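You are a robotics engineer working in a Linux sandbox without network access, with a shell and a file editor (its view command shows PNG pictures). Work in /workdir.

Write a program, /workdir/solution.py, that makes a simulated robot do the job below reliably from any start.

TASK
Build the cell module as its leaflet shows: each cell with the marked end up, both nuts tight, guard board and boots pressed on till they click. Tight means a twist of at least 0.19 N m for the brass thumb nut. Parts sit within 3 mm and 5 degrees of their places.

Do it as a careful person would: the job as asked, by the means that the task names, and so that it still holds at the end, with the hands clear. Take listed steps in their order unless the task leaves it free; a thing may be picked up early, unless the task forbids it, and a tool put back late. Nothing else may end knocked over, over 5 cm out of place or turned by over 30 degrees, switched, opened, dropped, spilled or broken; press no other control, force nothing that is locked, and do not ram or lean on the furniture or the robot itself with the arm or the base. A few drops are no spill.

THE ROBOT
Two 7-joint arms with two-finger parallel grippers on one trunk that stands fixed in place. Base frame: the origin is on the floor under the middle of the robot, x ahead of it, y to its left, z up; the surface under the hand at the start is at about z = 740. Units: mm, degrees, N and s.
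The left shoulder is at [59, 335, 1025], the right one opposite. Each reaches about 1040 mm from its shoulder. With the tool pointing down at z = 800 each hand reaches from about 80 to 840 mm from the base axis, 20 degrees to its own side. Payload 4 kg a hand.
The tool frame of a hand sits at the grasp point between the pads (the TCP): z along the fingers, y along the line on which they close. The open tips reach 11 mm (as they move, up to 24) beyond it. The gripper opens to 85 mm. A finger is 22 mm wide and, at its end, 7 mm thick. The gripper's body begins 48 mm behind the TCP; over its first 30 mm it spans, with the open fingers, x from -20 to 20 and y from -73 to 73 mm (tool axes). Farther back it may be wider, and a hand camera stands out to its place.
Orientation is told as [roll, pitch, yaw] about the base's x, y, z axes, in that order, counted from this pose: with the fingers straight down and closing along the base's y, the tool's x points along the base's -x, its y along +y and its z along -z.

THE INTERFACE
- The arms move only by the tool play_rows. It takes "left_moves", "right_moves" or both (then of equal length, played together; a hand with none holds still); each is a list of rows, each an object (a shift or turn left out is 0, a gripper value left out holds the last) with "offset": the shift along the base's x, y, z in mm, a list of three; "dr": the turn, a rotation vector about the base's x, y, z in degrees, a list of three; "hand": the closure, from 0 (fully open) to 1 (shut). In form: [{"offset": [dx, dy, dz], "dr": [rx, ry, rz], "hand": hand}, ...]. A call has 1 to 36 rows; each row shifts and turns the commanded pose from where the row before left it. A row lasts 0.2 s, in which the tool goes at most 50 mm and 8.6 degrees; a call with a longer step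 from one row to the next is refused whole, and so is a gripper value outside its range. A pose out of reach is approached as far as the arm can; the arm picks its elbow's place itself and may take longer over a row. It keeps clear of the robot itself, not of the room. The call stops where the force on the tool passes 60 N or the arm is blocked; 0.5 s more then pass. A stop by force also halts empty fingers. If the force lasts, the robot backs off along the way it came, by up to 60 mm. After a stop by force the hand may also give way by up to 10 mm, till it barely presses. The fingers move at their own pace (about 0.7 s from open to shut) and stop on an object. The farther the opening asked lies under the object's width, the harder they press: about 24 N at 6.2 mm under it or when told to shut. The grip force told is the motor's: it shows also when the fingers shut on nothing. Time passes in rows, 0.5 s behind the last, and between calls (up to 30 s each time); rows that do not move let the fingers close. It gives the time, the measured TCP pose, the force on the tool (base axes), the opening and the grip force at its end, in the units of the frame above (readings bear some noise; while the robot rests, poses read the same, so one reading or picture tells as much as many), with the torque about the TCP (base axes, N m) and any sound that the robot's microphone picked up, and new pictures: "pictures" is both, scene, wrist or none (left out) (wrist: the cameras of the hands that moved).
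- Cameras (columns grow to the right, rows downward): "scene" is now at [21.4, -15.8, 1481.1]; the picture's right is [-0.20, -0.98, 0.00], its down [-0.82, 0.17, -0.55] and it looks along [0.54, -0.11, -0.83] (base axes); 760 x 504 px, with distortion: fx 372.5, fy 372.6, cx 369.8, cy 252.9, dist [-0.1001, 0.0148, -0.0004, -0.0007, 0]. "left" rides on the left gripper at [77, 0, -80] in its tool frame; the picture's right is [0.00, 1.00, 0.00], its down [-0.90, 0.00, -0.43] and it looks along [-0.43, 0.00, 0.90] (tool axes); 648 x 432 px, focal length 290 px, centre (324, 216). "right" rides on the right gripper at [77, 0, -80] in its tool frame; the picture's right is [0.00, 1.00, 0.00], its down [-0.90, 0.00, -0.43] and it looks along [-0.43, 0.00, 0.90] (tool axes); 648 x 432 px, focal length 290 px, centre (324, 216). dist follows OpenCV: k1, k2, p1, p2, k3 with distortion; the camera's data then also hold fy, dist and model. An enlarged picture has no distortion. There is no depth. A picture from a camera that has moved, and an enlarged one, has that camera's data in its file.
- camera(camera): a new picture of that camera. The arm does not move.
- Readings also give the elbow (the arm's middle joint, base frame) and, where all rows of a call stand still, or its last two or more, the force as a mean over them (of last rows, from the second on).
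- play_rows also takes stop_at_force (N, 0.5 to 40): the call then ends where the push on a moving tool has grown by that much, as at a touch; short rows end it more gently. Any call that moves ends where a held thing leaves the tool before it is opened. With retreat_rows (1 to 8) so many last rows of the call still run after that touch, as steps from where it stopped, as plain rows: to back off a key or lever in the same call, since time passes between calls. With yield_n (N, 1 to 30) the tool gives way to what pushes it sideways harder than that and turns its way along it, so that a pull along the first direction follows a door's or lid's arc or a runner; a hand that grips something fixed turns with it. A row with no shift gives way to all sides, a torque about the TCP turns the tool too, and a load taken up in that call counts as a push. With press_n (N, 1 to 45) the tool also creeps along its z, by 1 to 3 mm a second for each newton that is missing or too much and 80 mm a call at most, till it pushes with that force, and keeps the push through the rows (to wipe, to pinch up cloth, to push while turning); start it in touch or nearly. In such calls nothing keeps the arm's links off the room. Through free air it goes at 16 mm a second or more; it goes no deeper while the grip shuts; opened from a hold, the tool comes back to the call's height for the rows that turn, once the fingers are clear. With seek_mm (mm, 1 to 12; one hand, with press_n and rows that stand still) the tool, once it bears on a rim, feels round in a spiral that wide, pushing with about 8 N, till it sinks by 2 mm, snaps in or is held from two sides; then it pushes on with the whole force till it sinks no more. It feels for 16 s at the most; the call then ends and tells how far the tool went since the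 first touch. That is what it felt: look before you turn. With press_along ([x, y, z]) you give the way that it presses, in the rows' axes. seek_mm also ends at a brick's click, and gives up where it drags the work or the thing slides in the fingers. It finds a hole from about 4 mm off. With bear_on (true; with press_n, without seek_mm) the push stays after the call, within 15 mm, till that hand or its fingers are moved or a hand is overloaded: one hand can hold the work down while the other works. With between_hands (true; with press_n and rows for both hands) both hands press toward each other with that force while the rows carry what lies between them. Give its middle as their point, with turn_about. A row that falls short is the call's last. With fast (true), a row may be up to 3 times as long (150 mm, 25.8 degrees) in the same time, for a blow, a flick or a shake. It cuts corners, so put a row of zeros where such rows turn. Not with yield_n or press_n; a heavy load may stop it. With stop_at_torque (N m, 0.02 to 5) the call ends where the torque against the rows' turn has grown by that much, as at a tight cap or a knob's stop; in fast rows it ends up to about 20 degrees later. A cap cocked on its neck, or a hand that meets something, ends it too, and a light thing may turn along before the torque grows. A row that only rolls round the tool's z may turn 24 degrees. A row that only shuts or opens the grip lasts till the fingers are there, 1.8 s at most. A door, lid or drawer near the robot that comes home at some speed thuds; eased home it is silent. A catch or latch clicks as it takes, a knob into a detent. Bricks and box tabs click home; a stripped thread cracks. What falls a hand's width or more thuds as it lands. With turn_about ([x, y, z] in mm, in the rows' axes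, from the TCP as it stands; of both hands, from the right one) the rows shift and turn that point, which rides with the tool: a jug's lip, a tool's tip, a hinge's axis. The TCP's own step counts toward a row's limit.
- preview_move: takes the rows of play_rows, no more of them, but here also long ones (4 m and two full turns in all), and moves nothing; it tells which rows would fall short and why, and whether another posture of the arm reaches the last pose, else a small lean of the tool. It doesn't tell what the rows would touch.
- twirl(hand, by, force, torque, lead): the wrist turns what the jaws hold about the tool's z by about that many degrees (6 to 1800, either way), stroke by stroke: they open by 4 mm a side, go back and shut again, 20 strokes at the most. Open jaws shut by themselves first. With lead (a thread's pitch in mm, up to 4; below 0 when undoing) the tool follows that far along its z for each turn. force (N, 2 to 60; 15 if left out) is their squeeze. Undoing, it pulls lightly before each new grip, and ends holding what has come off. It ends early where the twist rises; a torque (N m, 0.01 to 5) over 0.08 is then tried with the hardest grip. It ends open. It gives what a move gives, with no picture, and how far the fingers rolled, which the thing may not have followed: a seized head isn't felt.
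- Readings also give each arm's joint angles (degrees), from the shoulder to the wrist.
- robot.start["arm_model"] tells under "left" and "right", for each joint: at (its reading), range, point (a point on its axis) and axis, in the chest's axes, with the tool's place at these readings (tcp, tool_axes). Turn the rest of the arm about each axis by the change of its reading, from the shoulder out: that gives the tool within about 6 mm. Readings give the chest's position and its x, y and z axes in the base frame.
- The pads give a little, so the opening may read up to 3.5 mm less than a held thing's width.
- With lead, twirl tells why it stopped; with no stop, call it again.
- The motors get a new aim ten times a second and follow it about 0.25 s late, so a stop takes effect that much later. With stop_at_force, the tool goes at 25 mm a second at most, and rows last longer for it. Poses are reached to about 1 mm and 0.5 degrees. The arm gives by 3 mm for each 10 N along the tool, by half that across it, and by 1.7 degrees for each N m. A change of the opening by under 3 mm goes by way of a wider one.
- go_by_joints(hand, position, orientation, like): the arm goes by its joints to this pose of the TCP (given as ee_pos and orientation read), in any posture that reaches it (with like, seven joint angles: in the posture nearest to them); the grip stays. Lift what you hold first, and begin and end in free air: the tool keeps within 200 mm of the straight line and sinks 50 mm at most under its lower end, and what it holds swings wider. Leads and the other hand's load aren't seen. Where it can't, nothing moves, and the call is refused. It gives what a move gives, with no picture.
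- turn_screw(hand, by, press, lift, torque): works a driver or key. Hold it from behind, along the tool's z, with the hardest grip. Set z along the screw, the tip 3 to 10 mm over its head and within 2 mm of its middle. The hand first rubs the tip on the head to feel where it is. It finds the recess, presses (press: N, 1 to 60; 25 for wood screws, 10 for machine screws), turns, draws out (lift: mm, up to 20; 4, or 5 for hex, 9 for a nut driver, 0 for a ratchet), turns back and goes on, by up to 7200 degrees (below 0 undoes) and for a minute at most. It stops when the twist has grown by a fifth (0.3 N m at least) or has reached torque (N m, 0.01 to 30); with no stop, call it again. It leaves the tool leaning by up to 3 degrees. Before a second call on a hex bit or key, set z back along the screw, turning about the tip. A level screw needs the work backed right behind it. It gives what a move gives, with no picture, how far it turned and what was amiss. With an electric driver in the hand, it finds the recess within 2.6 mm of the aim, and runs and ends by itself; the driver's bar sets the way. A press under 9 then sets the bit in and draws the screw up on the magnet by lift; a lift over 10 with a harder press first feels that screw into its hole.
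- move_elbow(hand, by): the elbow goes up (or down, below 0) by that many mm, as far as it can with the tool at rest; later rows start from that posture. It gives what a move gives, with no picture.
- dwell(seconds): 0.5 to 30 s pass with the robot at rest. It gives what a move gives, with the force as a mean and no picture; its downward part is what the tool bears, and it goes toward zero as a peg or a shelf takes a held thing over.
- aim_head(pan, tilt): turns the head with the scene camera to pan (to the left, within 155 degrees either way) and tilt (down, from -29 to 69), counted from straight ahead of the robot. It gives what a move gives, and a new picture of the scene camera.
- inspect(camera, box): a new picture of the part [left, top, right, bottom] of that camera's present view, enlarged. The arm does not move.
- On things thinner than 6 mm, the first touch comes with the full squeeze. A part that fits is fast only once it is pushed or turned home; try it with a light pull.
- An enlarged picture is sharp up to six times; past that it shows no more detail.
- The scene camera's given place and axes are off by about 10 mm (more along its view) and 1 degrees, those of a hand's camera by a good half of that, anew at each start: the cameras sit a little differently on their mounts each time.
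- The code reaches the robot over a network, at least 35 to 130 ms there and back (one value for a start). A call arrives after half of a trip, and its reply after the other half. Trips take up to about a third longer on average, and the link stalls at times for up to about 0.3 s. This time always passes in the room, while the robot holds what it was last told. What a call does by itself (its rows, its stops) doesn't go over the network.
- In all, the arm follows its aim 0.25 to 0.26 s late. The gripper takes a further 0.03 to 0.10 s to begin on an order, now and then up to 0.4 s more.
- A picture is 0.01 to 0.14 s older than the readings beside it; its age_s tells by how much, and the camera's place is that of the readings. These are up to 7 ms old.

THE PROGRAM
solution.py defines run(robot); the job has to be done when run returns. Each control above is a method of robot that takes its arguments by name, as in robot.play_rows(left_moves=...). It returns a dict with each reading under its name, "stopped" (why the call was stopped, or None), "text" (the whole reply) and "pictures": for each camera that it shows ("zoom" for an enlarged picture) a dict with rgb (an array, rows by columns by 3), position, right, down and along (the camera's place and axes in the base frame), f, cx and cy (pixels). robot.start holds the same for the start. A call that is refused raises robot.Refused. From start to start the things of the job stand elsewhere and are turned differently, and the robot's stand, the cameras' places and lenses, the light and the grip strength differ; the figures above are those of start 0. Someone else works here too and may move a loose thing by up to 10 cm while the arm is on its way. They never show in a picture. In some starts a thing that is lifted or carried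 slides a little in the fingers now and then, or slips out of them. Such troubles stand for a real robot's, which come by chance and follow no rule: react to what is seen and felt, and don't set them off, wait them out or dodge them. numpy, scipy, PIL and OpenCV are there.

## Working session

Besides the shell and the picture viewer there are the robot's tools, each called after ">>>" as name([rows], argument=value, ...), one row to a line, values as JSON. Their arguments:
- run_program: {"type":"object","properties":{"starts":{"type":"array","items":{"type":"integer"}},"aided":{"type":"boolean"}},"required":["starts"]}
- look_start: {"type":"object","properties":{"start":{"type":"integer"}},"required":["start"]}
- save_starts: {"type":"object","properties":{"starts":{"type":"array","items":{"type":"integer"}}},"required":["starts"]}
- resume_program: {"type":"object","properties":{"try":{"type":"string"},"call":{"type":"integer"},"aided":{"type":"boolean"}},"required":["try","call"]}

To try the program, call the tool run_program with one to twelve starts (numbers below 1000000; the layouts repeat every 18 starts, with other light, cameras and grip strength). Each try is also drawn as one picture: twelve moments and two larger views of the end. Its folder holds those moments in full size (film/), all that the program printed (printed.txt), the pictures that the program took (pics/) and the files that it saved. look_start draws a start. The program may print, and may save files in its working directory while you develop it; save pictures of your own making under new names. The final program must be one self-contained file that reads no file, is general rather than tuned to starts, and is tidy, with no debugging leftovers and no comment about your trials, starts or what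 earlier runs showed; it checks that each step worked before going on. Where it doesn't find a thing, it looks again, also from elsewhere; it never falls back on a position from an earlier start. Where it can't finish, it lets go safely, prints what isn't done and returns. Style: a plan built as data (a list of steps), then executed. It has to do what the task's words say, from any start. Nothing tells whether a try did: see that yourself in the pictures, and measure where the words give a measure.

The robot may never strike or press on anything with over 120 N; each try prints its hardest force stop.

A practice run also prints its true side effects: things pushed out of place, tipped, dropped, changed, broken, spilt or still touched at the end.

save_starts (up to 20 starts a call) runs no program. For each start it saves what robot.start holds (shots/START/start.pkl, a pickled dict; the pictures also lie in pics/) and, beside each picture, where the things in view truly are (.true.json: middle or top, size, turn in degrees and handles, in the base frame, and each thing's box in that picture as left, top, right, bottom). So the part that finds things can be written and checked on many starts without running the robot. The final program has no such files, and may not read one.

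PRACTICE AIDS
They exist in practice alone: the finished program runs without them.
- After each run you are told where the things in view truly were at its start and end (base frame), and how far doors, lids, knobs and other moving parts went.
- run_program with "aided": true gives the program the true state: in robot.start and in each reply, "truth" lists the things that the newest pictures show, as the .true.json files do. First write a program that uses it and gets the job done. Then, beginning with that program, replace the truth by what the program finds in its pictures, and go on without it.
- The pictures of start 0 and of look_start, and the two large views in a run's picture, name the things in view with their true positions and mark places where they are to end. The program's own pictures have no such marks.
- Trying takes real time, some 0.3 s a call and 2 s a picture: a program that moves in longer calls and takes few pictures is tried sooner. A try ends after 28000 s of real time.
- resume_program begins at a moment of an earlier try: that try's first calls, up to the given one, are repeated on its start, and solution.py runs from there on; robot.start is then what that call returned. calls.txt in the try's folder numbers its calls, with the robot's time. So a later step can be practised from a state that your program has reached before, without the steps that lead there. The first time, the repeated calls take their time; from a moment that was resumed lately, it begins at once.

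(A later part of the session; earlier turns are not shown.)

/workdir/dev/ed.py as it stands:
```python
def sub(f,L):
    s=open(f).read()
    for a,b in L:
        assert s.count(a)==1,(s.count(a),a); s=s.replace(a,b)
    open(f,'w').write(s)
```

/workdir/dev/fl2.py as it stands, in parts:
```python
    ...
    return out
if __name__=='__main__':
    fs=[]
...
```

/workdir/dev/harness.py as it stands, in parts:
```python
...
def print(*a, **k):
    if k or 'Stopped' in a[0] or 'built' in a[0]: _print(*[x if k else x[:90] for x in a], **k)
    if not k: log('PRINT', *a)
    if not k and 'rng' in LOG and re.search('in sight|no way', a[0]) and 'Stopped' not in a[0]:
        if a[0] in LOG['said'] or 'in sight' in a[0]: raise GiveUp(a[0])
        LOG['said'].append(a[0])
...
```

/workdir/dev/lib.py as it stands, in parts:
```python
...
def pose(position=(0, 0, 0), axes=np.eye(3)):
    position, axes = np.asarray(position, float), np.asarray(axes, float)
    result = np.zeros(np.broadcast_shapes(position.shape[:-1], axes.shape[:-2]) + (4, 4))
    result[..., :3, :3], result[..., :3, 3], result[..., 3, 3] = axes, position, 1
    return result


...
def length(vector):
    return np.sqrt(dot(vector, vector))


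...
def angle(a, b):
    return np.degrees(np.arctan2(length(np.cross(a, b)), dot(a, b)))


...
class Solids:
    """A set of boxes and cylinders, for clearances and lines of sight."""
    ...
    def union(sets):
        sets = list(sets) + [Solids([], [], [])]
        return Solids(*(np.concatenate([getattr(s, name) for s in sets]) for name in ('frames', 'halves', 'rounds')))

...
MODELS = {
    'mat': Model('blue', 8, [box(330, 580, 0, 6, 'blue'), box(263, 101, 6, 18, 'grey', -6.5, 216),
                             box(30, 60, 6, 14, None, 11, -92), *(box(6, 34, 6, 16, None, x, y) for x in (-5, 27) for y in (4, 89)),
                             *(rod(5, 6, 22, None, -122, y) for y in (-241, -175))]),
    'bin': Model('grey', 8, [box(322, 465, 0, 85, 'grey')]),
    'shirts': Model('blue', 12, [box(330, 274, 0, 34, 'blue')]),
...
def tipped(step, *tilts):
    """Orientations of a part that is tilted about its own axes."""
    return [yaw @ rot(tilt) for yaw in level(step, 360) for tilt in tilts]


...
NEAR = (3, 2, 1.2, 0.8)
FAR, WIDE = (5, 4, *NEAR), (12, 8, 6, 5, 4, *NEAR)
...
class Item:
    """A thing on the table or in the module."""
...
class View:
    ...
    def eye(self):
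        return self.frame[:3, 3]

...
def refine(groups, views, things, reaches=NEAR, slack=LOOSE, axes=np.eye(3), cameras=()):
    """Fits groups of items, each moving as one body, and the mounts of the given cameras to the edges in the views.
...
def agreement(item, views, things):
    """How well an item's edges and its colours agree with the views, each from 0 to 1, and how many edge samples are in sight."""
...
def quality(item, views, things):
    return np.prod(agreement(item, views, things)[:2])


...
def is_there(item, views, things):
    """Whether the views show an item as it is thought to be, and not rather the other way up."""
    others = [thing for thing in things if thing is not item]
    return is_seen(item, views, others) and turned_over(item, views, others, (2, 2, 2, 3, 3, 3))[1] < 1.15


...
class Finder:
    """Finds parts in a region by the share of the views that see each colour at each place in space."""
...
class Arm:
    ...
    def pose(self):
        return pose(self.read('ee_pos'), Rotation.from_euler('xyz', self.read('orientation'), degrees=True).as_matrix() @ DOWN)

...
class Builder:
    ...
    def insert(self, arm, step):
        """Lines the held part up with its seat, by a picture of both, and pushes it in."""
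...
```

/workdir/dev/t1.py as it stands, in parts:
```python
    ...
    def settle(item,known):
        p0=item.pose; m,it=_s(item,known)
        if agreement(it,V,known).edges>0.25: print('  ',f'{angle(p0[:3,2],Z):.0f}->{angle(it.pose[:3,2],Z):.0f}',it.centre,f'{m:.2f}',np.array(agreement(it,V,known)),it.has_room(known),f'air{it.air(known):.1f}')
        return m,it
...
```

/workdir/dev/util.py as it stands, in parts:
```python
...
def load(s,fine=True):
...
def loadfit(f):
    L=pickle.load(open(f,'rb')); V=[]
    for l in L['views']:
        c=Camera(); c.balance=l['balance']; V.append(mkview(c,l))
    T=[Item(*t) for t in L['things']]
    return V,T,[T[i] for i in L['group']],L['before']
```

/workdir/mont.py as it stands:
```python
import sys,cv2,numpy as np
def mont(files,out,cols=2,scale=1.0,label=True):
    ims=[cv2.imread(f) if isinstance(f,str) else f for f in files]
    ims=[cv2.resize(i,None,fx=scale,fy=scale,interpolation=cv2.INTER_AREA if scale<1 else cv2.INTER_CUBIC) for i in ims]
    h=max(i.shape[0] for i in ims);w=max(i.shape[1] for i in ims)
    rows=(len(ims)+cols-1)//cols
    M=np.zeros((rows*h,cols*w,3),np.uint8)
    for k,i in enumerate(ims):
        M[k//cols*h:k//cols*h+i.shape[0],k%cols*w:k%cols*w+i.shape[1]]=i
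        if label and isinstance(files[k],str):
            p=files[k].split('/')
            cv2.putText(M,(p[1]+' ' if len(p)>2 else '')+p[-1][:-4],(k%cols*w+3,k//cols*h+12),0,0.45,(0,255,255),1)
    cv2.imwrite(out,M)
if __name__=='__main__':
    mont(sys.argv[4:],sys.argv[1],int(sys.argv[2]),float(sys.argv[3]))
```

```bash
cd /workdir/dev; cat > fl3.py <<'E'
import pickle,numpy as np
np.set_printoptions(suppress=True,linewidth=200,precision=2)
R=pickle.load(open('/tmp/fl2.pkl','rb'))
air=lambda a:np.interp(a,(1,4),(1,.76))
M={'old':lambda e,c,n,a:e*c**.5*air(a),
 'sum.25':lambda e,c,n,a:max(e-.25,.01)*n*c**.5*air(a),
 'n^.25':lambda e,c,n,a:e*n**.25*c**.5*air(a),
 'n^.5':lambda e,c,n,a:e*n**.5*c**.5*air(a),
 }
for kind in sorted({r[2] for r in R}):
  for multi in (0,1):
    rows=[r for r in R if r[2]==kind and (r[3]>1)==multi]
    if not rows: continue
    print(kind,'multi' if multi else 'single',len(rows))
    for k,m in M.items():
        o=np.sort([m(*r[5][1])/(m(*r[5][0])+1e-6) for r in rows])[::-1]
        print('   ',k.ljust(7),o[:10],'med',np.median(o).round(2))
print()
for r in R:
    o=[m(*r[5][1])/(m(*r[5][0])+1e-6) for m in M.values()]
    if max(o[0],o[3])>1.03: print(r[0][8:],r[2],r[3],round(r[4]),np.array(r[5]).ravel(),np.array(o))
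E
python fl3.py
```

```text
black boot single 42
    old     [1.31 1.02 0.99 0.97 0.94 0.92 0.89 0.88 0.85 0.85] med 0.78
    sum.25  [2.02 1.94 1.81 1.61 1.49 1.47 1.39 1.34 1.31 1.26] med 1.03
    n^.25   [1.42 1.13 1.12 1.11 1.04 1.01 0.98 0.96 0.95 0.95] med 0.85
    n^.5    [1.54 1.35 1.31 1.24 1.17 1.12 1.08 1.08 1.07 1.06] med 0.94
black boot multi 53
    old     [0.92 0.84 0.84 0.84 0.83 0.83 0.83 0.82 0.81 0.81] med 0.76
    sum.25  [1.56 1.53 1.51 1.5  1.38 1.32 1.32 1.3  1.29 1.28] med 1.15
    n^.25   [1.01 0.96 0.95 0.94 0.93 0.93 0.92 0.91 0.91 0.91] med 0.86
    n^.5    [1.14 1.13 1.12 1.11 1.1  1.09 1.06 1.04 1.03 1.02] med 0.99
board single 47
    old     [0.47 0.38 0.37 0.36 0.32 0.32 0.25 0.25 0.25 0.23] med 0.17
    sum.25  [0.35 0.25 0.24 0.23 0.23 0.21 0.15 0.15 0.14 0.13] med 0.08
    n^.25   [0.46 0.38 0.37 0.35 0.32 0.31 0.26 0.24 0.24 0.23] med 0.16
    n^.5    [0.46 0.39 0.36 0.35 0.31 0.3  0.27 0.24 0.23 0.22] med 0.16
board multi 81
    old     [0.59 0.44 0.44 0.42 0.42 0.41 0.41 0.41 0.39 0.38] med 0.29
    sum.25  [0.53 0.28 0.28 0.27 0.26 0.26 0.26 0.25 0.24 0.24] med 0.15
    n^.25   [0.59 0.43 0.41 0.41 0.4  0.39 0.39 0.39 0.38 0.37] med 0.29
    n^.5    [0.59 0.43 0.4  0.39 0.38 0.38 0.37 0.37 0.36 0.36] med 0.28
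cell single 167
    old     [2. 1. 1. 1. 1. 1. 1. 1. 1. 1.] med 0.59
    sum.25  [1.91 1.01 1.   1.   1.   1.   1.   1.   1.   1.  ] med 0.53
    n^.25   [1.96 1.   1.   1.   1.   1.   1.   1.   1.   1.  ] med 0.57
    n^.5    [1.91 1.   1.   1.   1.   1.   1.   1.   1.   1.  ] med 0.56
cell multi 95
    old     [1.95 1.   0.99 0.67 0.65 0.64 0.64 0.63 0.63 0.63] med 0.46
    sum.25  [1.95 1.1  0.99 0.64 0.62 0.62 0.61 0.6  0.59 0.59] med 0.48
    n^.25   [1.94 1.02 1.   0.66 0.64 0.64 0.63 0.63 0.62 0.62] med 0.47
    n^.5    [1.93 1.05 1.   0.65 0.63 0.63 0.63 0.62 0.61 0.61] med 0.48
cover single 53
    old     [0.45 0.43 0.43 0.42 0.42 0.42 0.41 0.41 0.4  0.4 ] med 0.26
    sum.25  [0.36 0.33 0.32 0.3  0.3  0.3  0.29 0.28 0.28 0.27] med 0.05
    n^.25   [0.49 0.47 0.46 0.46 0.46 0.46 0.45 0.45 0.44 0.43] med 0.3
    n^.5    [0.54 0.51 0.51 0.51 0.5  0.5  0.49 0.49 0.48 0.47] med 0.33
cover multi 15
    old     [0.38 0.37 0.36 0.35 0.34 0.32 0.31 0.25 0.25 0.24] med 0.25
    sum.25  [0.22 0.18 0.18 0.15 0.14 0.12 0.11 0.11 0.11 0.11] med 0.11
    n^.25   [0.42 0.41 0.39 0.39 0.38 0.36 0.35 0.23 0.22 0.21] med 0.23
    n^.5    [0.47 0.45 0.43 0.43 0.42 0.4  0.4  0.2  0.2  0.19] med 0.2
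holder single 64
    old     [1.18 0.8  0.8  0.8  0.78 0.77 0.77 0.77 0.76 0.76] med 0.72
    sum.25  [0.93 0.54 0.33 0.32 0.32 0.31 0.31 0.31 0.31 0.31] med 0.29
    n^.25   [0.95 0.64 0.64 0.63 0.63 0.62 0.61 0.61 0.61 0.61] med 0.58
    n^.5    [0.8  0.76 0.51 0.5  0.5  0.49 0.48 0.48 0.48 0.48] med 0.46
holder multi 19
    old     [1.17 0.81 0.81 0.78 0.78 0.77 0.76 0.76 0.75 0.75] med 0.75
    sum.25  [1.   0.99 0.73 0.38 0.38 0.36 0.36 0.35 0.35 0.35] med 0.35
    n^.25   [0.96 0.68 0.67 0.67 0.66 0.64 0.64 0.62 0.62 0.62] med 0.62
    n^.5    [0.82 0.81 0.79 0.55 0.55 0.53 0.52 0.51 0.51 0.51] med 0.51
nut single 119
    old     [1.23 1.22 1.22 1.21 1.21 1.19 1.17 1.13 1.04 0.91] med 0.67
    sum.25  [2.33 2.29 2.27 2.21 2.17 2.11 2.05 1.89 1.71 1.02] med 0.71
    n^.25   [1.4  1.39 1.39 1.35 1.35 1.33 1.29 1.29 1.18 1.02] med 0.75
    n^.5    [1.59 1.59 1.58 1.54 1.52 1.51 1.47 1.38 1.34 1.13] med 0.83
nut multi 126
    old     [1.13 1.09 1.09 1.08 1.06 1.03 1.03 1.02 0.87 0.83] med 0.49
    sum.25  [1.88 1.83 1.82 1.8  1.78 1.75 1.74 1.72 0.78 0.73] med 0.51
    n^.25   [1.27 1.25 1.24 1.23 1.2  1.17 1.17 1.16 0.93 0.86] med 0.54
    n^.5    [1.43 1.42 1.4  1.4  1.37 1.34 1.34 1.33 1.03 0.85] med 0.6
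red boot single 42
    old     [1.49 1.46 1.38 1.36 1.32 1.31 1.21 1.19 1.   0.94] med 0.81
    sum.25  [7.49 2.45 2.23 2.18 2.15 2.13 1.9  1.88 1.61 1.47] med 1.08
    n^.25   [1.67 1.61 1.52 1.49 1.46 1.43 1.34 1.3  1.11 1.05] med 0.88
    n^.5    [1.87 1.77 1.68 1.65 1.62 1.56 1.49 1.41 1.24 1.18] med 0.96
red boot multi 33
    old     [1.35 1.34 1.32 1.29 0.88 0.88 0.88 0.87 0.86 0.85] med 0.82
    sum.25  [1.95 1.92 1.91 1.83 1.7  1.42 1.28 1.27 1.22 1.21] med 1.11
    n^.25   [1.48 1.46 1.44 1.41 1.01 0.97 0.96 0.96 0.95 0.94] med 0.9
    n^.5    [1.61 1.59 1.58 1.53 1.21 1.1  1.07 1.05 1.04 1.04] med 0.99
sensor single 40
    old     [0.84 0.7  0.68 0.67 0.64 0.63 0.63 0.6  0.59 0.58] med 0.48
    sum.25  [0.66 0.61 0.61 0.6  0.6  0.58 0.58 0.56 0.53 0.52] med 0.39
    n^.25   [0.77 0.73 0.72 0.7  0.67 0.66 0.66 0.64 0.64 0.64] med 0.51
    n^.5    [0.84 0.83 0.78 0.74 0.71 0.71 0.7  0.7  0.67 0.67] med 0.56
sensor multi 28
    old     [1.8  0.84 0.76 0.69 0.67 0.65 0.61 0.58 0.58 0.58] med 0.48
    sum.25  [3.25 1.06 0.73 0.67 0.6  0.46 0.45 0.44 0.43 0.4 ] med 0.34
    n^.25   [1.98 0.91 0.83 0.69 0.66 0.65 0.64 0.62 0.59 0.58] med 0.55
    n^.5    [2.18 0.98 0.89 0.78 0.69 0.68 0.66 0.64 0.64 0.61] med 0.57

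023_start38/fit141.pkl red boot 1 1 [ 0.65  0.97 65.    2.91  0.74  0.99 96.    0.05] [1.36 2.15 1.49 1.65]
023_start38/fit148.pkl red boot 1 0 [ 0.61  0.89 49.    4.63  0.66  0.98 77.    0.86] [1.49 2.45 1.67 1.87]
023_start38/fit150.pkl red boot 1 1 [ 0.6   0.89 52.    5.63  0.66  0.98 77.    2.17] [1.38 2.18 1.52 1.68]
023_start38/fit152.pkl red boot 1 1 [ 0.62  0.89 52.    4.89  0.66  0.98 77.    0.85] [1.46 2.23 1.61 1.77]
023_start38/fit154.pkl red boot 1 1 [ 0.62  0.9  51.    6.03  0.64  0.98 77.    2.95] [1.21 1.88 1.34 1.49]
023_start38/fit160.pkl red boot 1 1 [ 0.66  0.98 64.    2.73  0.74  0.99 96.    0.14] [1.32 2.13 1.46 1.62]
023_start38/fit167.pkl red boot 1 0 [ 0.69  0.99 68.    3.52  0.72  0.99 96.    0.1 ] [1.31 1.9  1.43 1.56]
023_start38/stock0653.pkl red boot 5 2 [  0.76   0.98 202.     1.27   0.71   0.97 289.     1.92] [0.88 1.21 0.96 1.05]
023_start38/stock0719.pkl red boot 5 2 [  0.79   0.97 340.     1.37   0.72   0.96 480.     1.71] [0.88 1.18 0.96 1.04]
023_start38/stock0949.pkl red boot 10 0 [  0.75   0.97 680.     4.26   0.78   0.95 961.     1.03] [1.35 1.95 1.48 1.61]
023_start38/stock0978.pkl red boot 10 1 [  0.74   0.97 677.     4.57   0.76   0.95 963.     1.1 ] [1.32 1.91 1.44 1.58]
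023_start38/stock1009.pkl red boot 10 1 [  0.74   0.97 678.     4.64   0.76   0.95 962.     1.  ] [1.34 1.92 1.46 1.59]
023_start38/stock1232.pkl red boot 10 0 [  0.78   0.98 680.     4.58   0.78   0.96 964.     1.15] [1.29 1.83 1.41 1.53]
023_start58/fit110.pkl nut 1 3 [ 0.59  0.73 64.    2.63  0.67  0.72 99.    1.79] [1.21 2.05 1.35 1.51]
023_start58/fit130.pkl red boot 1 2 [ 0.64  0.98 54.    0.07  0.62  0.98 94.    2.48] [0.86 1.47 0.98 1.13]
023_start58/stock0717.pkl red boot 5 3 [  0.7    0.99 172.     1.85   0.62   0.97 252.     1.79] [0.88 1.2  0.97 1.07]
023_start58/stock0787.pkl red boot 5 3 [  0.67   0.93 164.     0.54   0.59   0.95 291.     2.6 ] [0.78 1.28 0.9  1.04]
023_start58/stock0797.pkl nut 5 3 [  0.65   0.89 343.     2.34   0.67   0.86 546.     1.01] [1.13 1.83 1.27 1.42]
023_start58/stock0831.pkl nut 5 2 [  0.37   0.73 386.     1.82   0.28   0.77 588.     0.62] [0.83 0.43 0.93 1.03]
023_start59/fit137.pkl black boot 1 2 [ 0.63  0.98 52.    0.18  0.61  0.98 78.    2.54] [0.85 1.26 0.95 1.05]
023_start59/stock0582.pkl black boot 10 2 [  0.7    0.91 248.     0.55   0.64   0.91 440.     3.  ] [0.78 1.32 0.9  1.04]
023_start59/stock0680.pkl red boot 10 2 [  0.66   0.94 243.     0.81   0.61   0.95 445.     2.61] [0.81 1.42 0.95 1.1 ]
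023_start61/fit083.pkl holder 1 16 [  0.63   1.   369.     1.67   0.75   0.89 154.     0.42] [1.18 0.54 0.95 0.76]
023_start61/fit150.pkl red boot 1 0 [ 0.62  0.98 50.    1.11  0.59  0.99 83.    2.98] [0.81 1.28 0.91 1.04]
023_start61/fit155.pkl black boot 1 2 [ 0.62  0.99 50.    1.36  0.56  0.99 91.    2.82] [0.79 1.34 0.92 1.07]
023_start61/fit157.pkl black boot 1 1 [ 0.54  0.98 38.    1.27  0.57  0.98 78.    2.62] [0.94 2.02 1.13 1.35]
023_start61/stock0685.pkl holder 10 16 [   0.37    0.94 3880.      4.08    0.45    0.87 1753.      4.1 ] [1.17 0.73 0.96 0.79]
023_start62/fit174.pkl black boot 1 5 [ 0.48  0.98 50.    0.95  0.52  0.98 80.    2.96] [0.92 1.61 1.04 1.17]
023_start63/fit107.pkl nut 1 3 [  0.72   0.14  76.     2.73   0.45   0.2  116.     1.03] [0.87 0.91 0.97 1.07]
023_start63/fit130.pkl red boot 1 4 [ 0.63  0.98 52.    2.31  0.58  0.98 80.    1.29] [1.   1.45 1.11 1.24]
023_start63/fit138.pkl black boot 1 1 [ 0.51  0.98 40.    0.71  0.57  0.98 73.    2.66] [0.97 1.94 1.12 1.31]
023_start65/fit145.pkl black boot 1 1 [ 0.65  0.98 68.    4.55  0.65  0.98 94.    0.37] [1.31 1.81 1.42 1.54]
023_start65/fit154.pkl black boot 1 86 [ 0.66  0.99 58.    1.9   0.61  0.97 92.    0.99] [0.99 1.49 1.11 1.24]
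023_start65/stock0890.pkl sensor 5 90 [  0.5    0.83 238.     5.63   0.64   0.94 351.     0.18] [1.8  3.25 1.98 2.18]
026_start72/fit112.pkl red boot 1 2 [ 0.62  0.99 50.    0.96  0.58  0.99 84.    2.5 ] [0.82 1.31 0.93 1.06]
026_start72/fit117.pkl black boot 1 2 [ 0.62  0.99 50.    1.71  0.55  0.99 78.    2.51] [0.83 1.19 0.93 1.04]
026_start72/stock0068.pkl black boot 5 2 [  0.69   0.96 251.     2.46   0.56   0.89 480.     2.47] [0.79 1.32 0.93 1.09]
026_start72/stock0068.pkl red boot 5 2 [  0.61   0.92 138.     1.03   0.6    0.91 280.     2.62] [0.85 1.7  1.01 1.21]
026_start77/fit124.pkl black boot 1 2 [ 0.6   0.98 53.    0.31  0.61  0.98 77.    2.42] [0.89 1.31 0.98 1.08]
026_start77/stock0611.pkl black boot 10 1 [  0.62   0.96 594.     1.99   0.56   0.97 850.     1.79] [0.92 1.22 1.01 1.1 ]
026_start78/fit116.pkl red boot 1 2 [ 0.64  0.99 54.    0.36  0.62  0.98 96.    2.48] [0.85 1.47 0.98 1.13]
026_start79/fit111.pkl red boot 1 3 [ 0.62  0.99 50.    1.53  0.57  0.99 78.    2.31] [0.86 1.26 0.96 1.07]
026_start81/fit113.pkl red boot 1 3 [ 0.63  0.98 51.    1.81  0.58  0.98 80.    1.9 ] [0.92 1.36 1.03 1.15]
026_start82/fit122.pkl black boot 1 2 [ 0.62  0.99 50.    1.87  0.55  0.99 78.    2.42] [0.85 1.21 0.95 1.06]
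026_start83/fit125.pkl black boot 1 2 [ 0.63  0.99 54.    0.36  0.61  0.99 96.    2.93] [0.81 1.39 0.93 1.08]
027_start103/fit117.pkl red boot 1 90 [ 0.67  0.99 58.    1.5   0.62  0.96 91.    0.41] [0.94 1.4  1.05 1.18]
027_start103/fit127.pkl nut 1 2 [  0.7    0.28  77.     2.86   0.45   0.41 118.     1.71] [0.85 0.89 0.95 1.05]
027_start103/fit128.pkl nut 1 2 [  0.73   0.36  77.     2.78   0.5    0.53 117.     2.34] [0.86 1.   0.96 1.06]
027_start104/fit029.pkl cell 1 83 [  0.67   0.28 128.     1.31   0.72   0.97 117.     1.33] [2.   1.91 1.96 1.91]
027_start104/fit140.pkl nut 1 2 [  0.73   0.3   77.     2.99   0.47   0.42 117.     1.58] [0.86 0.92 0.95 1.06]
027_start104/fit141.pkl nut 1 2 [  0.72   0.31  77.     2.82   0.47   0.45 117.     1.46] [0.88 0.96 0.98 1.09]
027_start104/stock0244.pkl cell 5 83 [  0.64   0.26 536.     1.13   0.66   0.94 525.     1.17] [1.95 1.95 1.94 1.93]
027_start105/fit122.pkl black boot 1 0 [ 0.62  0.99 52.    0.48  0.6   0.99 96.    2.72] [0.82 1.47 0.96 1.12]
027_start105/fit128.pkl nut 1 0 [  0.73   0.32  77.     2.99   0.47   0.47 117.     1.22] [0.9  0.96 1.   1.11]
027_start106/fit121.pkl nut 1 2 [  0.73   0.39  77.     3.     0.47   0.56 118.     1.72] [0.86 0.94 0.96 1.07]
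027_start106/fit122.pkl nut 1 2 [  0.74   0.26  76.     2.75   0.48   0.38 117.     1.28] [0.88 0.98 0.98 1.09]
027_start107/fit108.pkl nut 1 2 [ 0.6   0.79 59.    2.4   0.71  0.78 99.    2.29] [1.19 2.21 1.35 1.54]
027_start107/fit110.pkl nut 1 2 [  0.62   0.84  59.     2.54   0.73   0.8  100.     2.82] [1.13 2.11 1.29 1.47]
027_start107/fit113.pkl nut 1 3 [ 0.66  0.31 59.    2.95  0.77  0.25 99.    2.96] [1.04 1.89 1.18 1.34]
027_start107/fit116.pkl nut 1 2 [ 0.65  0.43 57.    2.98  0.78  0.44 97.    2.9 ] [1.22 2.29 1.39 1.59]
027_start107/fit119.pkl nut 1 2 [ 0.63  0.54 59.    3.    0.74  0.52 99.    2.89] [1.17 2.17 1.33 1.52]
027_start107/fit122.pkl nut 1 2 [ 0.61  0.72 59.    2.45  0.72  0.63 99.    1.46] [1.22 2.27 1.39 1.58]
027_start107/fit125.pkl nut 1 1 [ 0.62  0.84 59.    2.84  0.76  0.81 99.    2.73] [1.23 2.33 1.4  1.59]
027_start107/fit128.pkl nut 1 1 [ 0.62  0.75 76.    2.77  0.7   0.71 99.    1.84] [1.21 1.71 1.29 1.38]
027_start107/stock0701.pkl black boot 10 1 [  0.68   0.9  173.     1.02   0.63   0.91 353.     2.98] [0.79 1.53 0.94 1.12]
027_start107/stock0711.pkl nut 5 3 [  0.75   0.82 273.     2.41   0.77   0.74 464.     0.91] [1.09 1.88 1.25 1.43]
027_start107/stock0734.pkl nut 10 3 [   0.74    0.85  618.      2.54    0.73    0.78 1035.      0.59] [1.08 1.8  1.23 1.4 ]
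027_start107/stock0789.pkl nut 10 2 [  0.72   0.86 602.     2.36   0.74   0.78 994.     0.84] [1.09 1.82 1.24 1.4 ]
027_start107/stock0789.pkl black boot 10 1 [  0.71   0.93 297.     0.78   0.63   0.92 580.     2.72] [0.76 1.38 0.9  1.06]
027_start107/stock0855.pkl black boot 10 1 [  0.71   0.91 198.     1.     0.64   0.91 410.     2.54] [0.8  1.56 0.95 1.14]
027_start107/stock0883.pkl nut 10 2 [  0.74   0.83 588.     2.14   0.75   0.74 996.     1.4 ] [1.03 1.75 1.17 1.34]
027_start107/stock0883.pkl black boot 10 1 [  0.73   0.96 206.     1.35   0.65   0.92 410.     2.37] [0.8  1.5  0.96 1.13]
027_start107/stock0910.pkl nut 10 2 [  0.74   0.79 586.     2.16   0.74   0.72 990.     1.3 ] [1.03 1.74 1.17 1.34]
027_start107/stock0910.pkl black boot 10 1 [  0.7    0.92 203.     0.81   0.64   0.92 410.     2.93] [0.78 1.51 0.93 1.11]
027_start107/stock0937.pkl nut 10 2 [  0.75   0.81 586.     2.     0.75   0.73 994.     1.14] [1.02 1.72 1.16 1.33]
027_start107/stock0964.pkl nut 10 1 [  0.76   0.82 588.     2.21   0.75   0.75 992.     0.86] [1.06 1.78 1.2  1.37]
027_start84/fit118.pkl red boot 1 3 [ 0.63  0.99 51.    0.51  0.63  0.99 95.    2.76] [0.86 1.61 1.01 1.18]
027_start85/fit125.pkl red boot 1 11 [ 0.25  0.98 52.    1.73  0.3   0.98 73.    1.83] [1.19 7.49 1.3  1.41]
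027_start85/fit137.pkl red boot 1 26 [ 0.55  0.99 61.    5.47  0.39  0.97 91.    0.93] [0.92 0.89 1.01 1.12]
027_start85/fit138.pkl nut 1 2 [  0.71   0.28  77.     2.62   0.45   0.41 117.     1.39] [0.85 0.9  0.95 1.05]
027_start86/fit127.pkl nut 1 2 [  0.72   0.38  77.     2.88   0.47   0.55 118.     1.27] [0.9  0.99 1.   1.11]
027_start86/fit128.pkl nut 1 2 [  0.73   0.36  77.     2.99   0.48   0.51 117.     1.27] [0.91 1.   1.01 1.12]
027_start87/fit126.pkl nut 1 0 [  0.72   0.35  77.     3.     0.47   0.5  117.     1.64] [0.87 0.94 0.97 1.07]
027_start87/fit127.pkl nut 1 0 [  0.72   0.37  77.     2.99   0.48   0.52 117.     1.3 ] [0.91 1.02 1.02 1.13]
027_start88/fit121.pkl nut 1 2 [  0.72   0.3   77.     2.71   0.47   0.43 118.     1.42] [0.86 0.94 0.96 1.07]
027_start88/fit122.pkl nut 1 2 [  0.72   0.26  77.     2.81   0.47   0.38 118.     1.61] [0.88 0.98 0.98 1.09]
027_start89/stock0261.pkl cell 5 91 [  0.65   0.99 502.     1.96   0.63   0.99 566.     1.73] [0.99 1.1  1.02 1.05]
```

```bash
cd /workdir; cat build.sh dev/ed.py; cp -r src /tmp/src_c8a; cd dev; cat > /tmp/e1.py <<'E'
import sys; sys.path.insert(0,'/workdir/dev')
from ed import sub
sub('c_vision',[
("""        edges, colours, _ = agreement(trial, views, others)
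        merits.append(edges * colours ** 0.5 * np.interp""","""        edges, colours, samples = agreement(trial, views, others)
        merits.append(edges * samples ** 0.25 * colours ** 0.5 * np.interp"""),
("(2, 2, 2, 3, 3, 3))[1] < 1.15","(2, 2, 2, 3, 3, 3))[1] < 1.08 + 0.1 / len(views)"),
("if odds > 1 + 0.05 * item.pose[2, 2]:","if odds > 1 + 0.08 * item.pose[2, 2]:"),
("""    def find(self, kind,""","""    def best_of(self, items, known):
        return max((self.settle(item, known) for item in items), key=lambda pair: pair[0])

    def reconsider(self, item, things):
        \"\"\"Refits a stubby part, which looks much alike from all sides, from each way in which it may lie.\"\"\"
        poses = pose(item.centre, np.array([np.eye(3), *tipped(60, 45 * Y, 90 * Y)])) @ pose(-item.model.middle)
        merit, best = self.best_of([Item(item.kind, frame) for frame in (item.pose, *poses)], without(things, item))
        if merit > 0:
            item.pose = best.pose

    def find(self, kind,"""),
("merit, item = max((self.settle(item, known + sure) for item in place), key=lambda pair: pair[0])","merit, item = self.best_of(place, known + sure)"),
("""def solids_of(things, but=None):
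    return Solids.union(thing.solids for thing in things if thing is not but)
""","""def without(things, item):
    return [thing for thing in things if thing is not item]


def solids_of(things, but=None):
    return Solids.union(thing.solids for thing in without(things, but))
"""),
("    others = [thing for thing in things if thing is not item]\n    return is_seen","    others = without(things, item)\n    return is_seen"),
])
E
python /tmp/e1.py; cd ..; grep -n "is not item\|is not but" src/*.py; ./build.sh
```

```text
#!/bin/sh
cd /workdir; cat src/*.py > dev/lib.py
def sub(f,L):
    s=open(f).read()
    for a,b in L:
        assert s.count(a)==1,(s.count(a),a); s=s.replace(a,b)
    open(f,'w').write(s)
src/c_vision.py:41:    return Solids.union(thing.solids for thing in things if thing is not but)
src/c_vision.py:296:    others = [thing for thing in things if thing is not item]
src/g_job.py:150:        views, others = [arm.view(item)], [thing for thing in self.bench.things if thing is not item]Traceback (most recent call last):
  File "/tmp/e1.py", line 3, in <module>
    sub('c_vision',[
    ~~~^^^^^^^^^^^^^
    ("""        edges, colours, _ = agreement(trial, views, others)
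    ^^^^^^^^^^^^^^^^^^^^^^^^^^^^^^^^^^^^^^^^^^^^^^^^^^^^^^^^^^^^^^^
    ...<25 lines>...
    ("    others = [thing for thing in things if thing is not item]\n    return is_seen","    others = without(things, item)\n    return is_seen"),
    ^^^^^^^^^^^^^^^^^^^^^^^^^^^^^^^^^^^^^^^^^^^^^^^^^^^^^^^^^^^^^^^^^^^^^^^^^^^^^^^^^^^^^^^^^^^^^^^^^^^^^^^^^^^^^^^^^^^^^^^^^^^^^^^^^^^^^^^^^^^^^^^
    ])
    ^^
  File "/workdir/dev/ed.py", line 2, in sub
    s=open(f).read()
      ~~~~^^^
FileNotFoundError: [Errno 2] No such file or directory: 'c_vision'
```

```bash
cd /workdir; sed -i "s#^    s=open(f).read()#    f=f if '/' in f else f'/workdir/src/{f}.py'\n    s=open(f).read()#" dev/ed.py; python /tmp/e1.py; sed -i 's/\[thing for thing in self.bench.things if thing is not item\]/without(self.bench.things, item)/' src/g_job.py; ./build.sh; cd dev; cat > rc.py <<'E'
from util import *
from multiprocessing import Pool
def job(f):
    out=[]
    V,T,G,b=loadfit(f)
    if not T or b['suspect'] is None or not b['options']: return out
    it=T[b['suspect']]
    if it.model.radius>16 or it in G: return out
    half=np.array(b['size'])*1.25; F=Finder(V,b['corner']+half,half)
    refine([[it]],V,T,FAR); O=without(T,it)
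    there=is_there(it,V,T); t0=time.time()
    if not there:
        r=F.find(it.kind,1,O,**b['options'])
        if not r: return [f'{f[8:]} {it.kind} none']
        it=r[0]
    p=it.pose; c=it.centre; q=quality(it,V,O); t1=time.time()
    F.reconsider(it,O)
    return [f'{f[8:]} {it.kind} {len(V)} {"there" if there else "found"} {c.round(0)} tilt {angle(p[:3,2],Z):.0f}->{angle(it.pose[:3,2],Z):.0f} by {angle(p[:3,2],it.pose[:3,2]):.0f} {length(c-it.centre):.1f} q {q:.2f}->{quality(it,V,O):.2f} {t1-t0:.0f}s {time.time()-t1:.0f}s']
if __name__=='__main__':
    print({k:round(m.radius,1) for k,m in MODELS.items()})
    fs=sorted(glob.glob('../runs/02[3567]_*/stock*.pkl'))
    for r in Pool(2,maxtasksperchild=10).imap(job,fs):
        for l in r: print(l,flush=True)
E
ulimit -v 2500000; timeout 570 python rc.py
```

```text
{'mat': np.float64(333.7), 'bin': np.float64(285.4), 'shirts': np.float64(214.8), 'leaflet': np.float64(428.9), 'base': np.float64(136.3), 'cover': np.float64(90.4), 'holder': np.float64(85.9), 'cell': np.float64(36.5), 'plate': np.float64(36.9), 'board': np.float64(32.8), 'sensor': np.float64(23.8), 'nut': np.float64(14.3), 'red boot': np.float64(13.8), 'black boot': np.float64(13.8), 'sleeve': np.float64(26.2)}
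023_start38/stock0707.pkl nut 10 found [ 567. -136.  758.] tilt 92->92 by 0 0.0 q 0.42->0.41 9s 2s
023_start38/stock0719.pkl nut 5 there [ 567. -136.  757.] tilt 90->91 by 0 0.0 q 0.48->0.49 0s 1s
023_start38/stock0853.pkl red boot 10 found [559. -98. 757.] tilt 179->180 by 1 0.1 q 0.72->0.73 0s 2s
023_start38/stock0920.pkl red boot 10 found [560. -94. 757.] tilt 180->179 by 0 0.0 q 0.73->0.73 0s 2s
023_start38/stock0949.pkl red boot 10 found [560. -94. 757.] tilt 180->180 by 0 0.0 q 0.74->0.74 0s 2s
023_start38/stock0978.pkl red boot 10 found [560. -94. 757.] tilt 179->179 by 0 0.0 q 0.73->0.73 0s 2s
023_start38/stock1009.pkl red boot 10 found [560. -94. 757.] tilt 179->179 by 0 0.0 q 0.72->0.72 0s 2s
023_start38/stock1064.pkl red boot 10 found [562. -92. 757.] tilt 179->179 by 0 0.0 q 0.71->0.71 0s 2s
023_start38/stock1131.pkl red boot 10 found [569. -83. 756.] tilt 179->179 by 0 0.0 q 0.74->0.74 0s 2s
023_start38/stock1208.pkl black boot 10 found [593. -76. 754.] tilt 87->87 by 0 0.0 q 0.66->0.66 2s 2s
023_start38/stock1232.pkl black boot 10 there [593. -75. 755.] tilt 87->87 by 0 0.0 q 0.69->0.68 0s 2s
023_start54/stock0499.pkl nut 5 found [ 567. -215.  753.] tilt 3->3 by 0 0.0 q 0.54->0.55 0s 1s
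023_start54/stock0551.pkl nut 5 found [ 478. -302.  753.] tilt 3->4 by 1 0.0 q 0.59->0.59 0s 1s
023_start54/stock0562.pkl nut 5 there [ 477. -302.  753.] tilt 1->2 by 1 0.1 q 0.52->0.53 0s 1s
023_start58/stock0787.pkl nut 5 found [ 595. -424.  753.] tilt 178->179 by 0 0.0 q 0.47->0.48 5s 1s
023_start58/stock0797.pkl nut 5 found [ 595. -424.  753.] tilt 178->178 by 0 0.0 q 0.56->0.57 0s 1s
023_start58/stock0831.pkl nut 5 there [ 529. -143.  858.] tilt 3->3 by 1 0.1 q 0.27->0.27 0s 1s
023_start58/stock0902.pkl nut none
023_start58/stock1311.pkl red boot 5 found [ 586. -208.  757.] tilt 2->2 by 0 0.0 q 0.67->0.66 0s 1s
023_start58/stock1358.pkl black boot 5 found [ 667. -405.  755.] tilt 88->88 by 0 0.0 q 0.65->0.65 1s 1s
023_start58/stock1368.pkl black boot 5 there [ 667. -405.  755.] tilt 90->90 by 0 0.0 q 0.59->0.60 0s 1s
023_start59/stock0582.pkl nut 10 found [584. -93. 752.] tilt 1->1 by 0 0.0 q 0.56->0.57 0s 2s
023_start59/stock0972.pkl black boot 5 found [ 703. -198.  756.] tilt 2->2 by 0 0.0 q 0.65->0.65 0s 1s
023_start61/stock0986.pkl nut 10 found [461. -33. 851.] tilt 4->4 by 0 0.0 q 0.56->0.56 0s 2s
023_start61/stock1010.pkl nut 10 there [461. -32. 851.] tilt 4->4 by 0 0.0 q 0.59->0.59 0s 2s
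023_start61/stock1137.pkl black boot 5 found [ 662. -299.  755.] tilt 1->1 by 0 0.0 q 0.66->0.67 0s 1s
023_start62/stock0072.pkl nut 5 there [ 552. -286.  750.] tilt 42->42 by 0 0.1 q 0.59->0.59 0s 1s
023_start62/stock1456.pkl black boot 5 found [ 732. -185.  755.] tilt 89->89 by 0 0.0 q 0.67->0.67 1s 1s
023_start63/stock0491.pkl nut 10 found [ 605. -141.  752.] tilt 3->2 by 2 0.2 q 0.54->0.56 0s 2s
023_start63/stock0509.pkl nut 5 found [ 660. -211.  752.] tilt 3->3 by 0 0.0 q 0.56->0.56 0s 1s
023_start63/stock0519.pkl nut 5 there [ 660. -211.  753.] tilt 2->6 by 4 0.4 q 0.55->0.58 0s 1s
023_start63/stock0678.pkl black boot 5 found [ 697. -259.  756.] tilt 1->1 by 0 0.0 q 0.61->0.61 0s 1s
023_start63/stock0688.pkl black boot 5 there [ 697. -259.  755.] tilt 1->1 by 0 0.0 q 0.63->0.63 0s 1s
023_start65/stock0720.pkl nut 5 found [ 607. -292.  747.] tilt 3->3 by 0 0.0 q 0.66->0.67 0s 1s
023_start65/stock0824.pkl black boot 10 found [657. -75. 757.] tilt 179->179 by 0 0.0 q 0.61->0.61 0s 2s
023_start65/stock0877.pkl black boot 10 found [401. 133. 749.] tilt 86->86 by 0 0.1 q 0.65->0.66 1s 2s
023_start65/stock0890.pkl black boot 5 there [401. 133. 749.] tilt 86->87 by 1 0.1 q 0.69->0.69 0s 1s
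025_start1/stock0112.pkl nut 10 there [429.  70. 746.] tilt 179->179 by 0 0.0 q 0.60->0.60 0s 2s
025_start1/stock0136.pkl nut 10 there [429.  70. 746.] tilt 178->178 by 0 0.0 q 0.60->0.61 0s 2s
025_start1/stock0190.pkl nut 10 there [430.  71. 747.] tilt 1->1 by 0 0.0 q 0.64->0.65 0s 2s
025_start2/stock0083.pkl nut 5 found [ 556. -224.  753.] tilt 3->3 by 0 0.0 q 0.61->0.62 0s 1s
026_start77/stock0611.pkl black boot 10 there [605.  28. 774.] tilt 6->6 by 0 0.0 q 0.59->0.59 0s 2s
026_start80/stock0068.pkl nut 5 there [ 552. -287.  750.] tilt 41->41 by 0 0.0 q 0.64->0.66 0s 1s
027_start103/stock0069.pkl nut 5 there [ 547. -288.  749.] tilt 27->27 by 0 0.0 q 0.55->0.55 0s 1s
027_start103/stock0079.pkl red boot 5 there [ 663. -299.  748.] tilt 86->86 by 0 0.0 q 0.57->0.57 0s 1s
027_start104/stock0080.pkl nut 5 there [ 536. -235.  750.] tilt 45->45 by 0 0.0 q 0.60->0.60 0s 1s
027_start104/stock0562.pkl nut 10 found [559. -90. 752.] tilt 3->3 by 0 0.0 q 0.57->0.57 0s 2s
027_start105/stock0494.pkl black boot 5 found [ 661. -230.  755.] tilt 1->2 by 1 0.6 q 0.67->0.67 0s 1s
027_start105/stock0504.pkl black boot 5 there [ 661. -230.  755.] tilt 0->0 by 0 0.0 q 0.68->0.67 0s 1s
027_start107/stock0701.pkl nut 10 found [710. -68. 752.] tilt 179->179 by 0 0.0 q 0.51->0.51 0s 2s
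027_start107/stock0734.pkl nut 10 found [710. -68. 752.] tilt 179->179 by 0 0.0 q 0.58->0.57 0s 2s
027_start107/stock0789.pkl nut 10 found [710. -67. 752.] tilt 179->179 by 0 0.0 q 0.59->0.58 0s 2s
027_start107/stock0822.pkl nut 10 found [649. -82. 752.] tilt 178->178 by 0 0.0 q 0.55->0.56 0s 2s
027_start107/stock0855.pkl nut 10 found [649. -80. 752.] tilt 179->179 by 0 0.0 q 0.56->0.56 0s 2s
027_start107/stock0883.pkl nut 10 found [649. -80. 752.] tilt 178->178 by 0 0.0 q 0.56->0.55 0s 2s
027_start107/stock0910.pkl nut 10 found [649. -80. 752.] tilt 179->179 by 0 0.0 q 0.53->0.53 0s 2s
027_start107/stock0937.pkl nut 10 found [649. -80. 752.] tilt 179->178 by 0 0.0 q 0.56->0.57 0s 2s
027_start107/stock0964.pkl nut 10 found [649. -80. 752.] tilt 179->179 by 0 0.0 q 0.56->0.56 0s 2s
027_start84/stock0454.pkl nut 5 found [ 562. -270.  753.] tilt 3->3 by 0 0.0 q 0.52->0.52 0s 1s
027_start84/stock0468.pkl nut 5 found [ 621. -297.  753.] tilt 5->5 by 0 0.0 q 0.58->0.59 0s 1s
027_start85/stock0073.pkl nut 5 there [ 547. -288.  749.] tilt 26->26 by 0 0.1 q 0.53->0.55 0s 1s
027_start85/stock0083.pkl red boot 5 there [ 662. -296.  753.] tilt 5->85 by 82 5.5 q 0.39->0.56 0s 1s
027_start85/stock0628.pkl red boot 5 found [ 663. -294.  749.] tilt 86->86 by 0 0.0 q 0.59->0.60 1s 1s
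027_start85/stock0642.pkl red boot 5 there [ 664. -292.  753.] tilt 15->86 by 72 5.2 q 0.36->0.62 0s 1s
027_start85/stock0657.pkl red boot 5 there [ 664. -292.  754.] tilt 16->86 by 71 6.1 q 0.35->0.62 0s 1s
027_start85/stock0671.pkl red boot 5 there [ 664. -292.  753.] tilt 17->85 by 70 5.2 q 0.38->0.61 0s 1s
027_start85/stock0685.pkl red boot 5 there [ 665. -292.  754.] tilt 22->86 by 64 6.4 q 0.37->0.63 0s 1s
027_start85/stock0699.pkl red boot 5 there [ 664. -292.  754.] tilt 20->86 by 66 5.8 q 0.36->0.61 0s 1s
027_start85/stock0718.pkl red boot 5 there [ 666. -291.  755.] tilt 26->85 by 63 7.4 q 0.39->0.60 0s 1s
027_start86/stock0083.pkl nut 5 there [ 536. -235.  751.] tilt 45->45 by 0 0.1 q 0.62->0.63 0s 1s
027_start89/stock0572.pkl black boot 5 found [ 690. -229.  755.] tilt 3->3 by 0 0.0 q 0.57->0.57 0s 1s
```

```bash
cd /workdir/dev; cat > rc2.py <<'E'
from util import *
from multiprocessing import Pool
def job(d):
    out=[]
    f=sorted(glob.glob(d+'/stock*.pkl'))[0]
    V,_,G,b=loadfit(f)
    T=[Item(*t) for t in pickle.load(open(d+'/state00.pkl','rb'))['things']]
    half=np.array(b['size'])*1.25; F=Finder(V,b['corner']+half,half); t1=time.time()
    for it in T:
        if it.model.radius>16: continue
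        O=without(T,it); refine([[it]],V,O,NEAR)
        p=it.pose; c=it.centre; q=quality(it,V,O)
        F.reconsider(it,O)
        if angle(p[:3,2],it.pose[:3,2])>4: out.append(f'{it.kind} {c.round(0)} tilt {angle(p[:3,2],Z):.0f}->{angle(it.pose[:3,2],Z):.0f} {length(c-it.centre):.1f} q {q:.2f}->{quality(it,V,O):.2f}')
    return d[8:],round(time.time()-t1),out
if __name__=='__main__':
    fs=sorted(glob.glob('../runs/02[367]_*'))
    for r in Pool(2,maxtasksperchild=4).imap(job,fs): print(*r,flush=True,end='; ')
E
ulimit -v 2500000; timeout 570 python rc2.py; cd ..; W=170 ./lg 027_start104 4 5 | grep -v "^  #\|module edges" | head -70
```

```text
023_start38 7 ['nut [ 515. -160.  752.] tilt 2->6 0.9 q 0.60->0.60']; 023_start54 7 []; 023_start55 8 []; 023_start57 6 []; 023_start58 6 []; 023_start59 6 []; 023_start60 7 []; 023_start61 9 []; 023_start62 7 ['nut [ 558. -187.  753.] tilt 2->9 1.4 q 0.57->0.59']; 023_start63 8 []; 023_start64 7 []; 023_start65 6 []; 026_start72 7 []; 026_start73 8 []; 026_start74 7 ['nut [ 515. -160.  753.] tilt 2->6 0.6 q 0.51->0.54']; 026_start75 6 []; 026_start76 6 []; 026_start77 6 []; 026_start78 6 []; 026_start79 8 []; 026_start80 6 []; 026_start81 7 []; 026_start82 7 ['nut [ 575. -243.  753.] tilt 3->7 1.0 q 0.47->0.48']; 026_start83 7 []; 027_start102 7 []; 027_start103 7 []; 027_start104 6 []; 027_start105 7 []; 027_start106 7 []; 027_start107 7 []; 027_start84 8 []; 027_start85 6 ['red boot [ 662. -296.  752.] tilt 8->83 4.5 q 0.49->0.66']; 027_start86 7 []; 027_start87 7 []; 027_start88 7 []; 027_start89 8 []; STEP 4 cell with + up
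MOVE cell[414. 338. 750.]92 85l w21 d4.5 12/16 to [417. 187. 750.]
  fit23 grip cell at [413.7 338.6 750.3] moved [-0.8 0.32 0.] [0. 0. 0.35] agree [0.69 0.96 117.]
PRINT cell with + up: the cell slipped out of the fingers
  fit24 take_stock cell at [415. 322.2 841.8] moved [2.34 0.88 -1.03] [-0.23 -4.62 -1.19] agree [0.06 0.3 522.]
STOCK 184 5 gone [cell[415. 322. 842.]97] new [cell[448. 338. 755.]99] missing [] 
MOVE cell[448. 338. 755.]99 87l w21 d4.5 4/16 to [417. 187. 750.]
  fit25 grip cell at [447.5 338.2 754.6] moved [-0.7 0.28 0.] [0. 0. 0.11] agree [0.69 0.97 116.]
PRINT cell with + up: the cell slipped out of the fingers
  fit26 take_stock cell at [437.9 315.5 846.1] moved [-1.15 -0.97 -0.15] [-4.12 8.76 2.95] agree [0.06 0.29 523.]
STOCK 205 5 gone [cell[438. 316. 846.]90] new [cell[465. 335. 781.]180] missing [] 
MOVE cell[668. 306. 781.]179 108l w21 d6.0 60/30 to [408. 259. 750.]
  fit27 grip cell at [668.5 305.4 780.6] moved [0.38 -0.18 -0.] [0. -0. 0.] agree [0.63 0.92 54.]
PRINT cell with + up: the cell slipped out of the fingers
  fit28 take_stock cell at [384.6 247.3 879.3] moved [0.47 1.98 0.52] [-12.54 -11.09 3.26] agree [0.06 0.18 606.]
STOCK 227 5 gone [cell[385. 247. 879.]93] new [cell[440. 233. 753.]83] missing [] 
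MOVE cell[440. 233. 753.]83 110r w21 d4.5 28/60 to [417. 222. 740.]
  fit29 grip cell at [439.9 232.9 753.4] moved [-0.35 0.26 0.] [-0. 0. 0.13] agree [0.67 0.28 127.]
PRINT cell with + up: the cell is no longer where it was
  fit30 take_stock cell at [440.1 232.7 753.6] moved [0.19 -0.25 0.2] [-18.39 -3.26 -2.24] agree [0.64 0.26 533.]
STOCK 244 5 gone [cell[440. 233. 754.]83] new [cell[440. 233. 754.]97] missing [] 
MOVE cell[440. 233. 754.]97 59r w21 d5.5 62/38 to [445. 60. 756.]
  fit31 grip cell at [440.1 233. 753.7] moved [0.07 0.19 0.] [-0. 0. 0.15] agree [0.64 0.99 127.]
PRINT cell with + up: the cell slipped out of the fingers
  fit32 take_stock cell at [439.6 228.3 760.8] moved [-0.7 0.4 -11.35] [-10.52 1.46 1.5] agree [0.4 0.82 568.]
STOCK 267 5 gone [] new [] missing [] 
MOVE cell[440. 228. 761.]94 53l w21 d8.0 37/59 to [445. 60. 756.]
  fit33 grip cell at [433.6 228. 760.8] moved [-5.98 -0.32 -0.] [0. -0. 0.63] agree [0.35 0.53 127.]
PRINT cell with + up: the cell is no longer where it was
  fit34 fit_module base at [419.5 52.7 798.7] moved [-0.58 -0.32 -0.25] [-0.24 0.21 -0.06] agree [0.65 0.86 1846.]
  fit35 take_stock cell at [438.4 231. 753.4] moved [4.84 3.09 -7.39] [-49.52 -13.64 -6.77] agree [0.67 0.63 525.]
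STOCK 282 5 gone [] new [] missing [] 
MOVE cell[438. 231. 753.]97 77r w21 d6.0 56/42 to [417. 222. 740.]
  fit36 grip cell at [438.9 231.4 753.4] moved [0.47 0.39 0.] [0. -0. 0.09] agree [0.59 0.99 80.]
  fit37 measure_load cell at [414. 221.6 810.] moved [-1.79 0.45 0.65] [0.89 0.42 0.01] agree [0.61 0.67 51.]
MOVE cell[417. 222. 775.]0 4l w21 d11.0 6/5 to [444. 60. 756.]
  fit38 grip cell at [419.6 221.8 775.] moved [2.09 -0.23 -0.] [0. 0. -0.] agree [0.66 0.96 127.]
  fit39 measure_load cell at [443.9 61.9 838.] moved [-0.01 0.25 0.5] [-0.55 0.8 -0.04] agree [0.7 0.92 124.]
  fit40 fit_module base at [419.6 52.8 798.7] moved [0.14 0.14 0.] [-0. 0. 0.13] agree [0.73 0.91 461.]
  fit41 fit_module base at [419.7 52.9 798.7] moved [0.1 0.04 -0.01] [-0. 0. 0.03] agree [0.74 0.9 513.]
  fit42 watch cell at [443.8 60.9 790.7] moved [0.01 0.03 -0.16] [0.06 -0.01 -0.] agree [0.73 0.92 101.]
STATE 5 call 320 real 2291s cpu 522s
```

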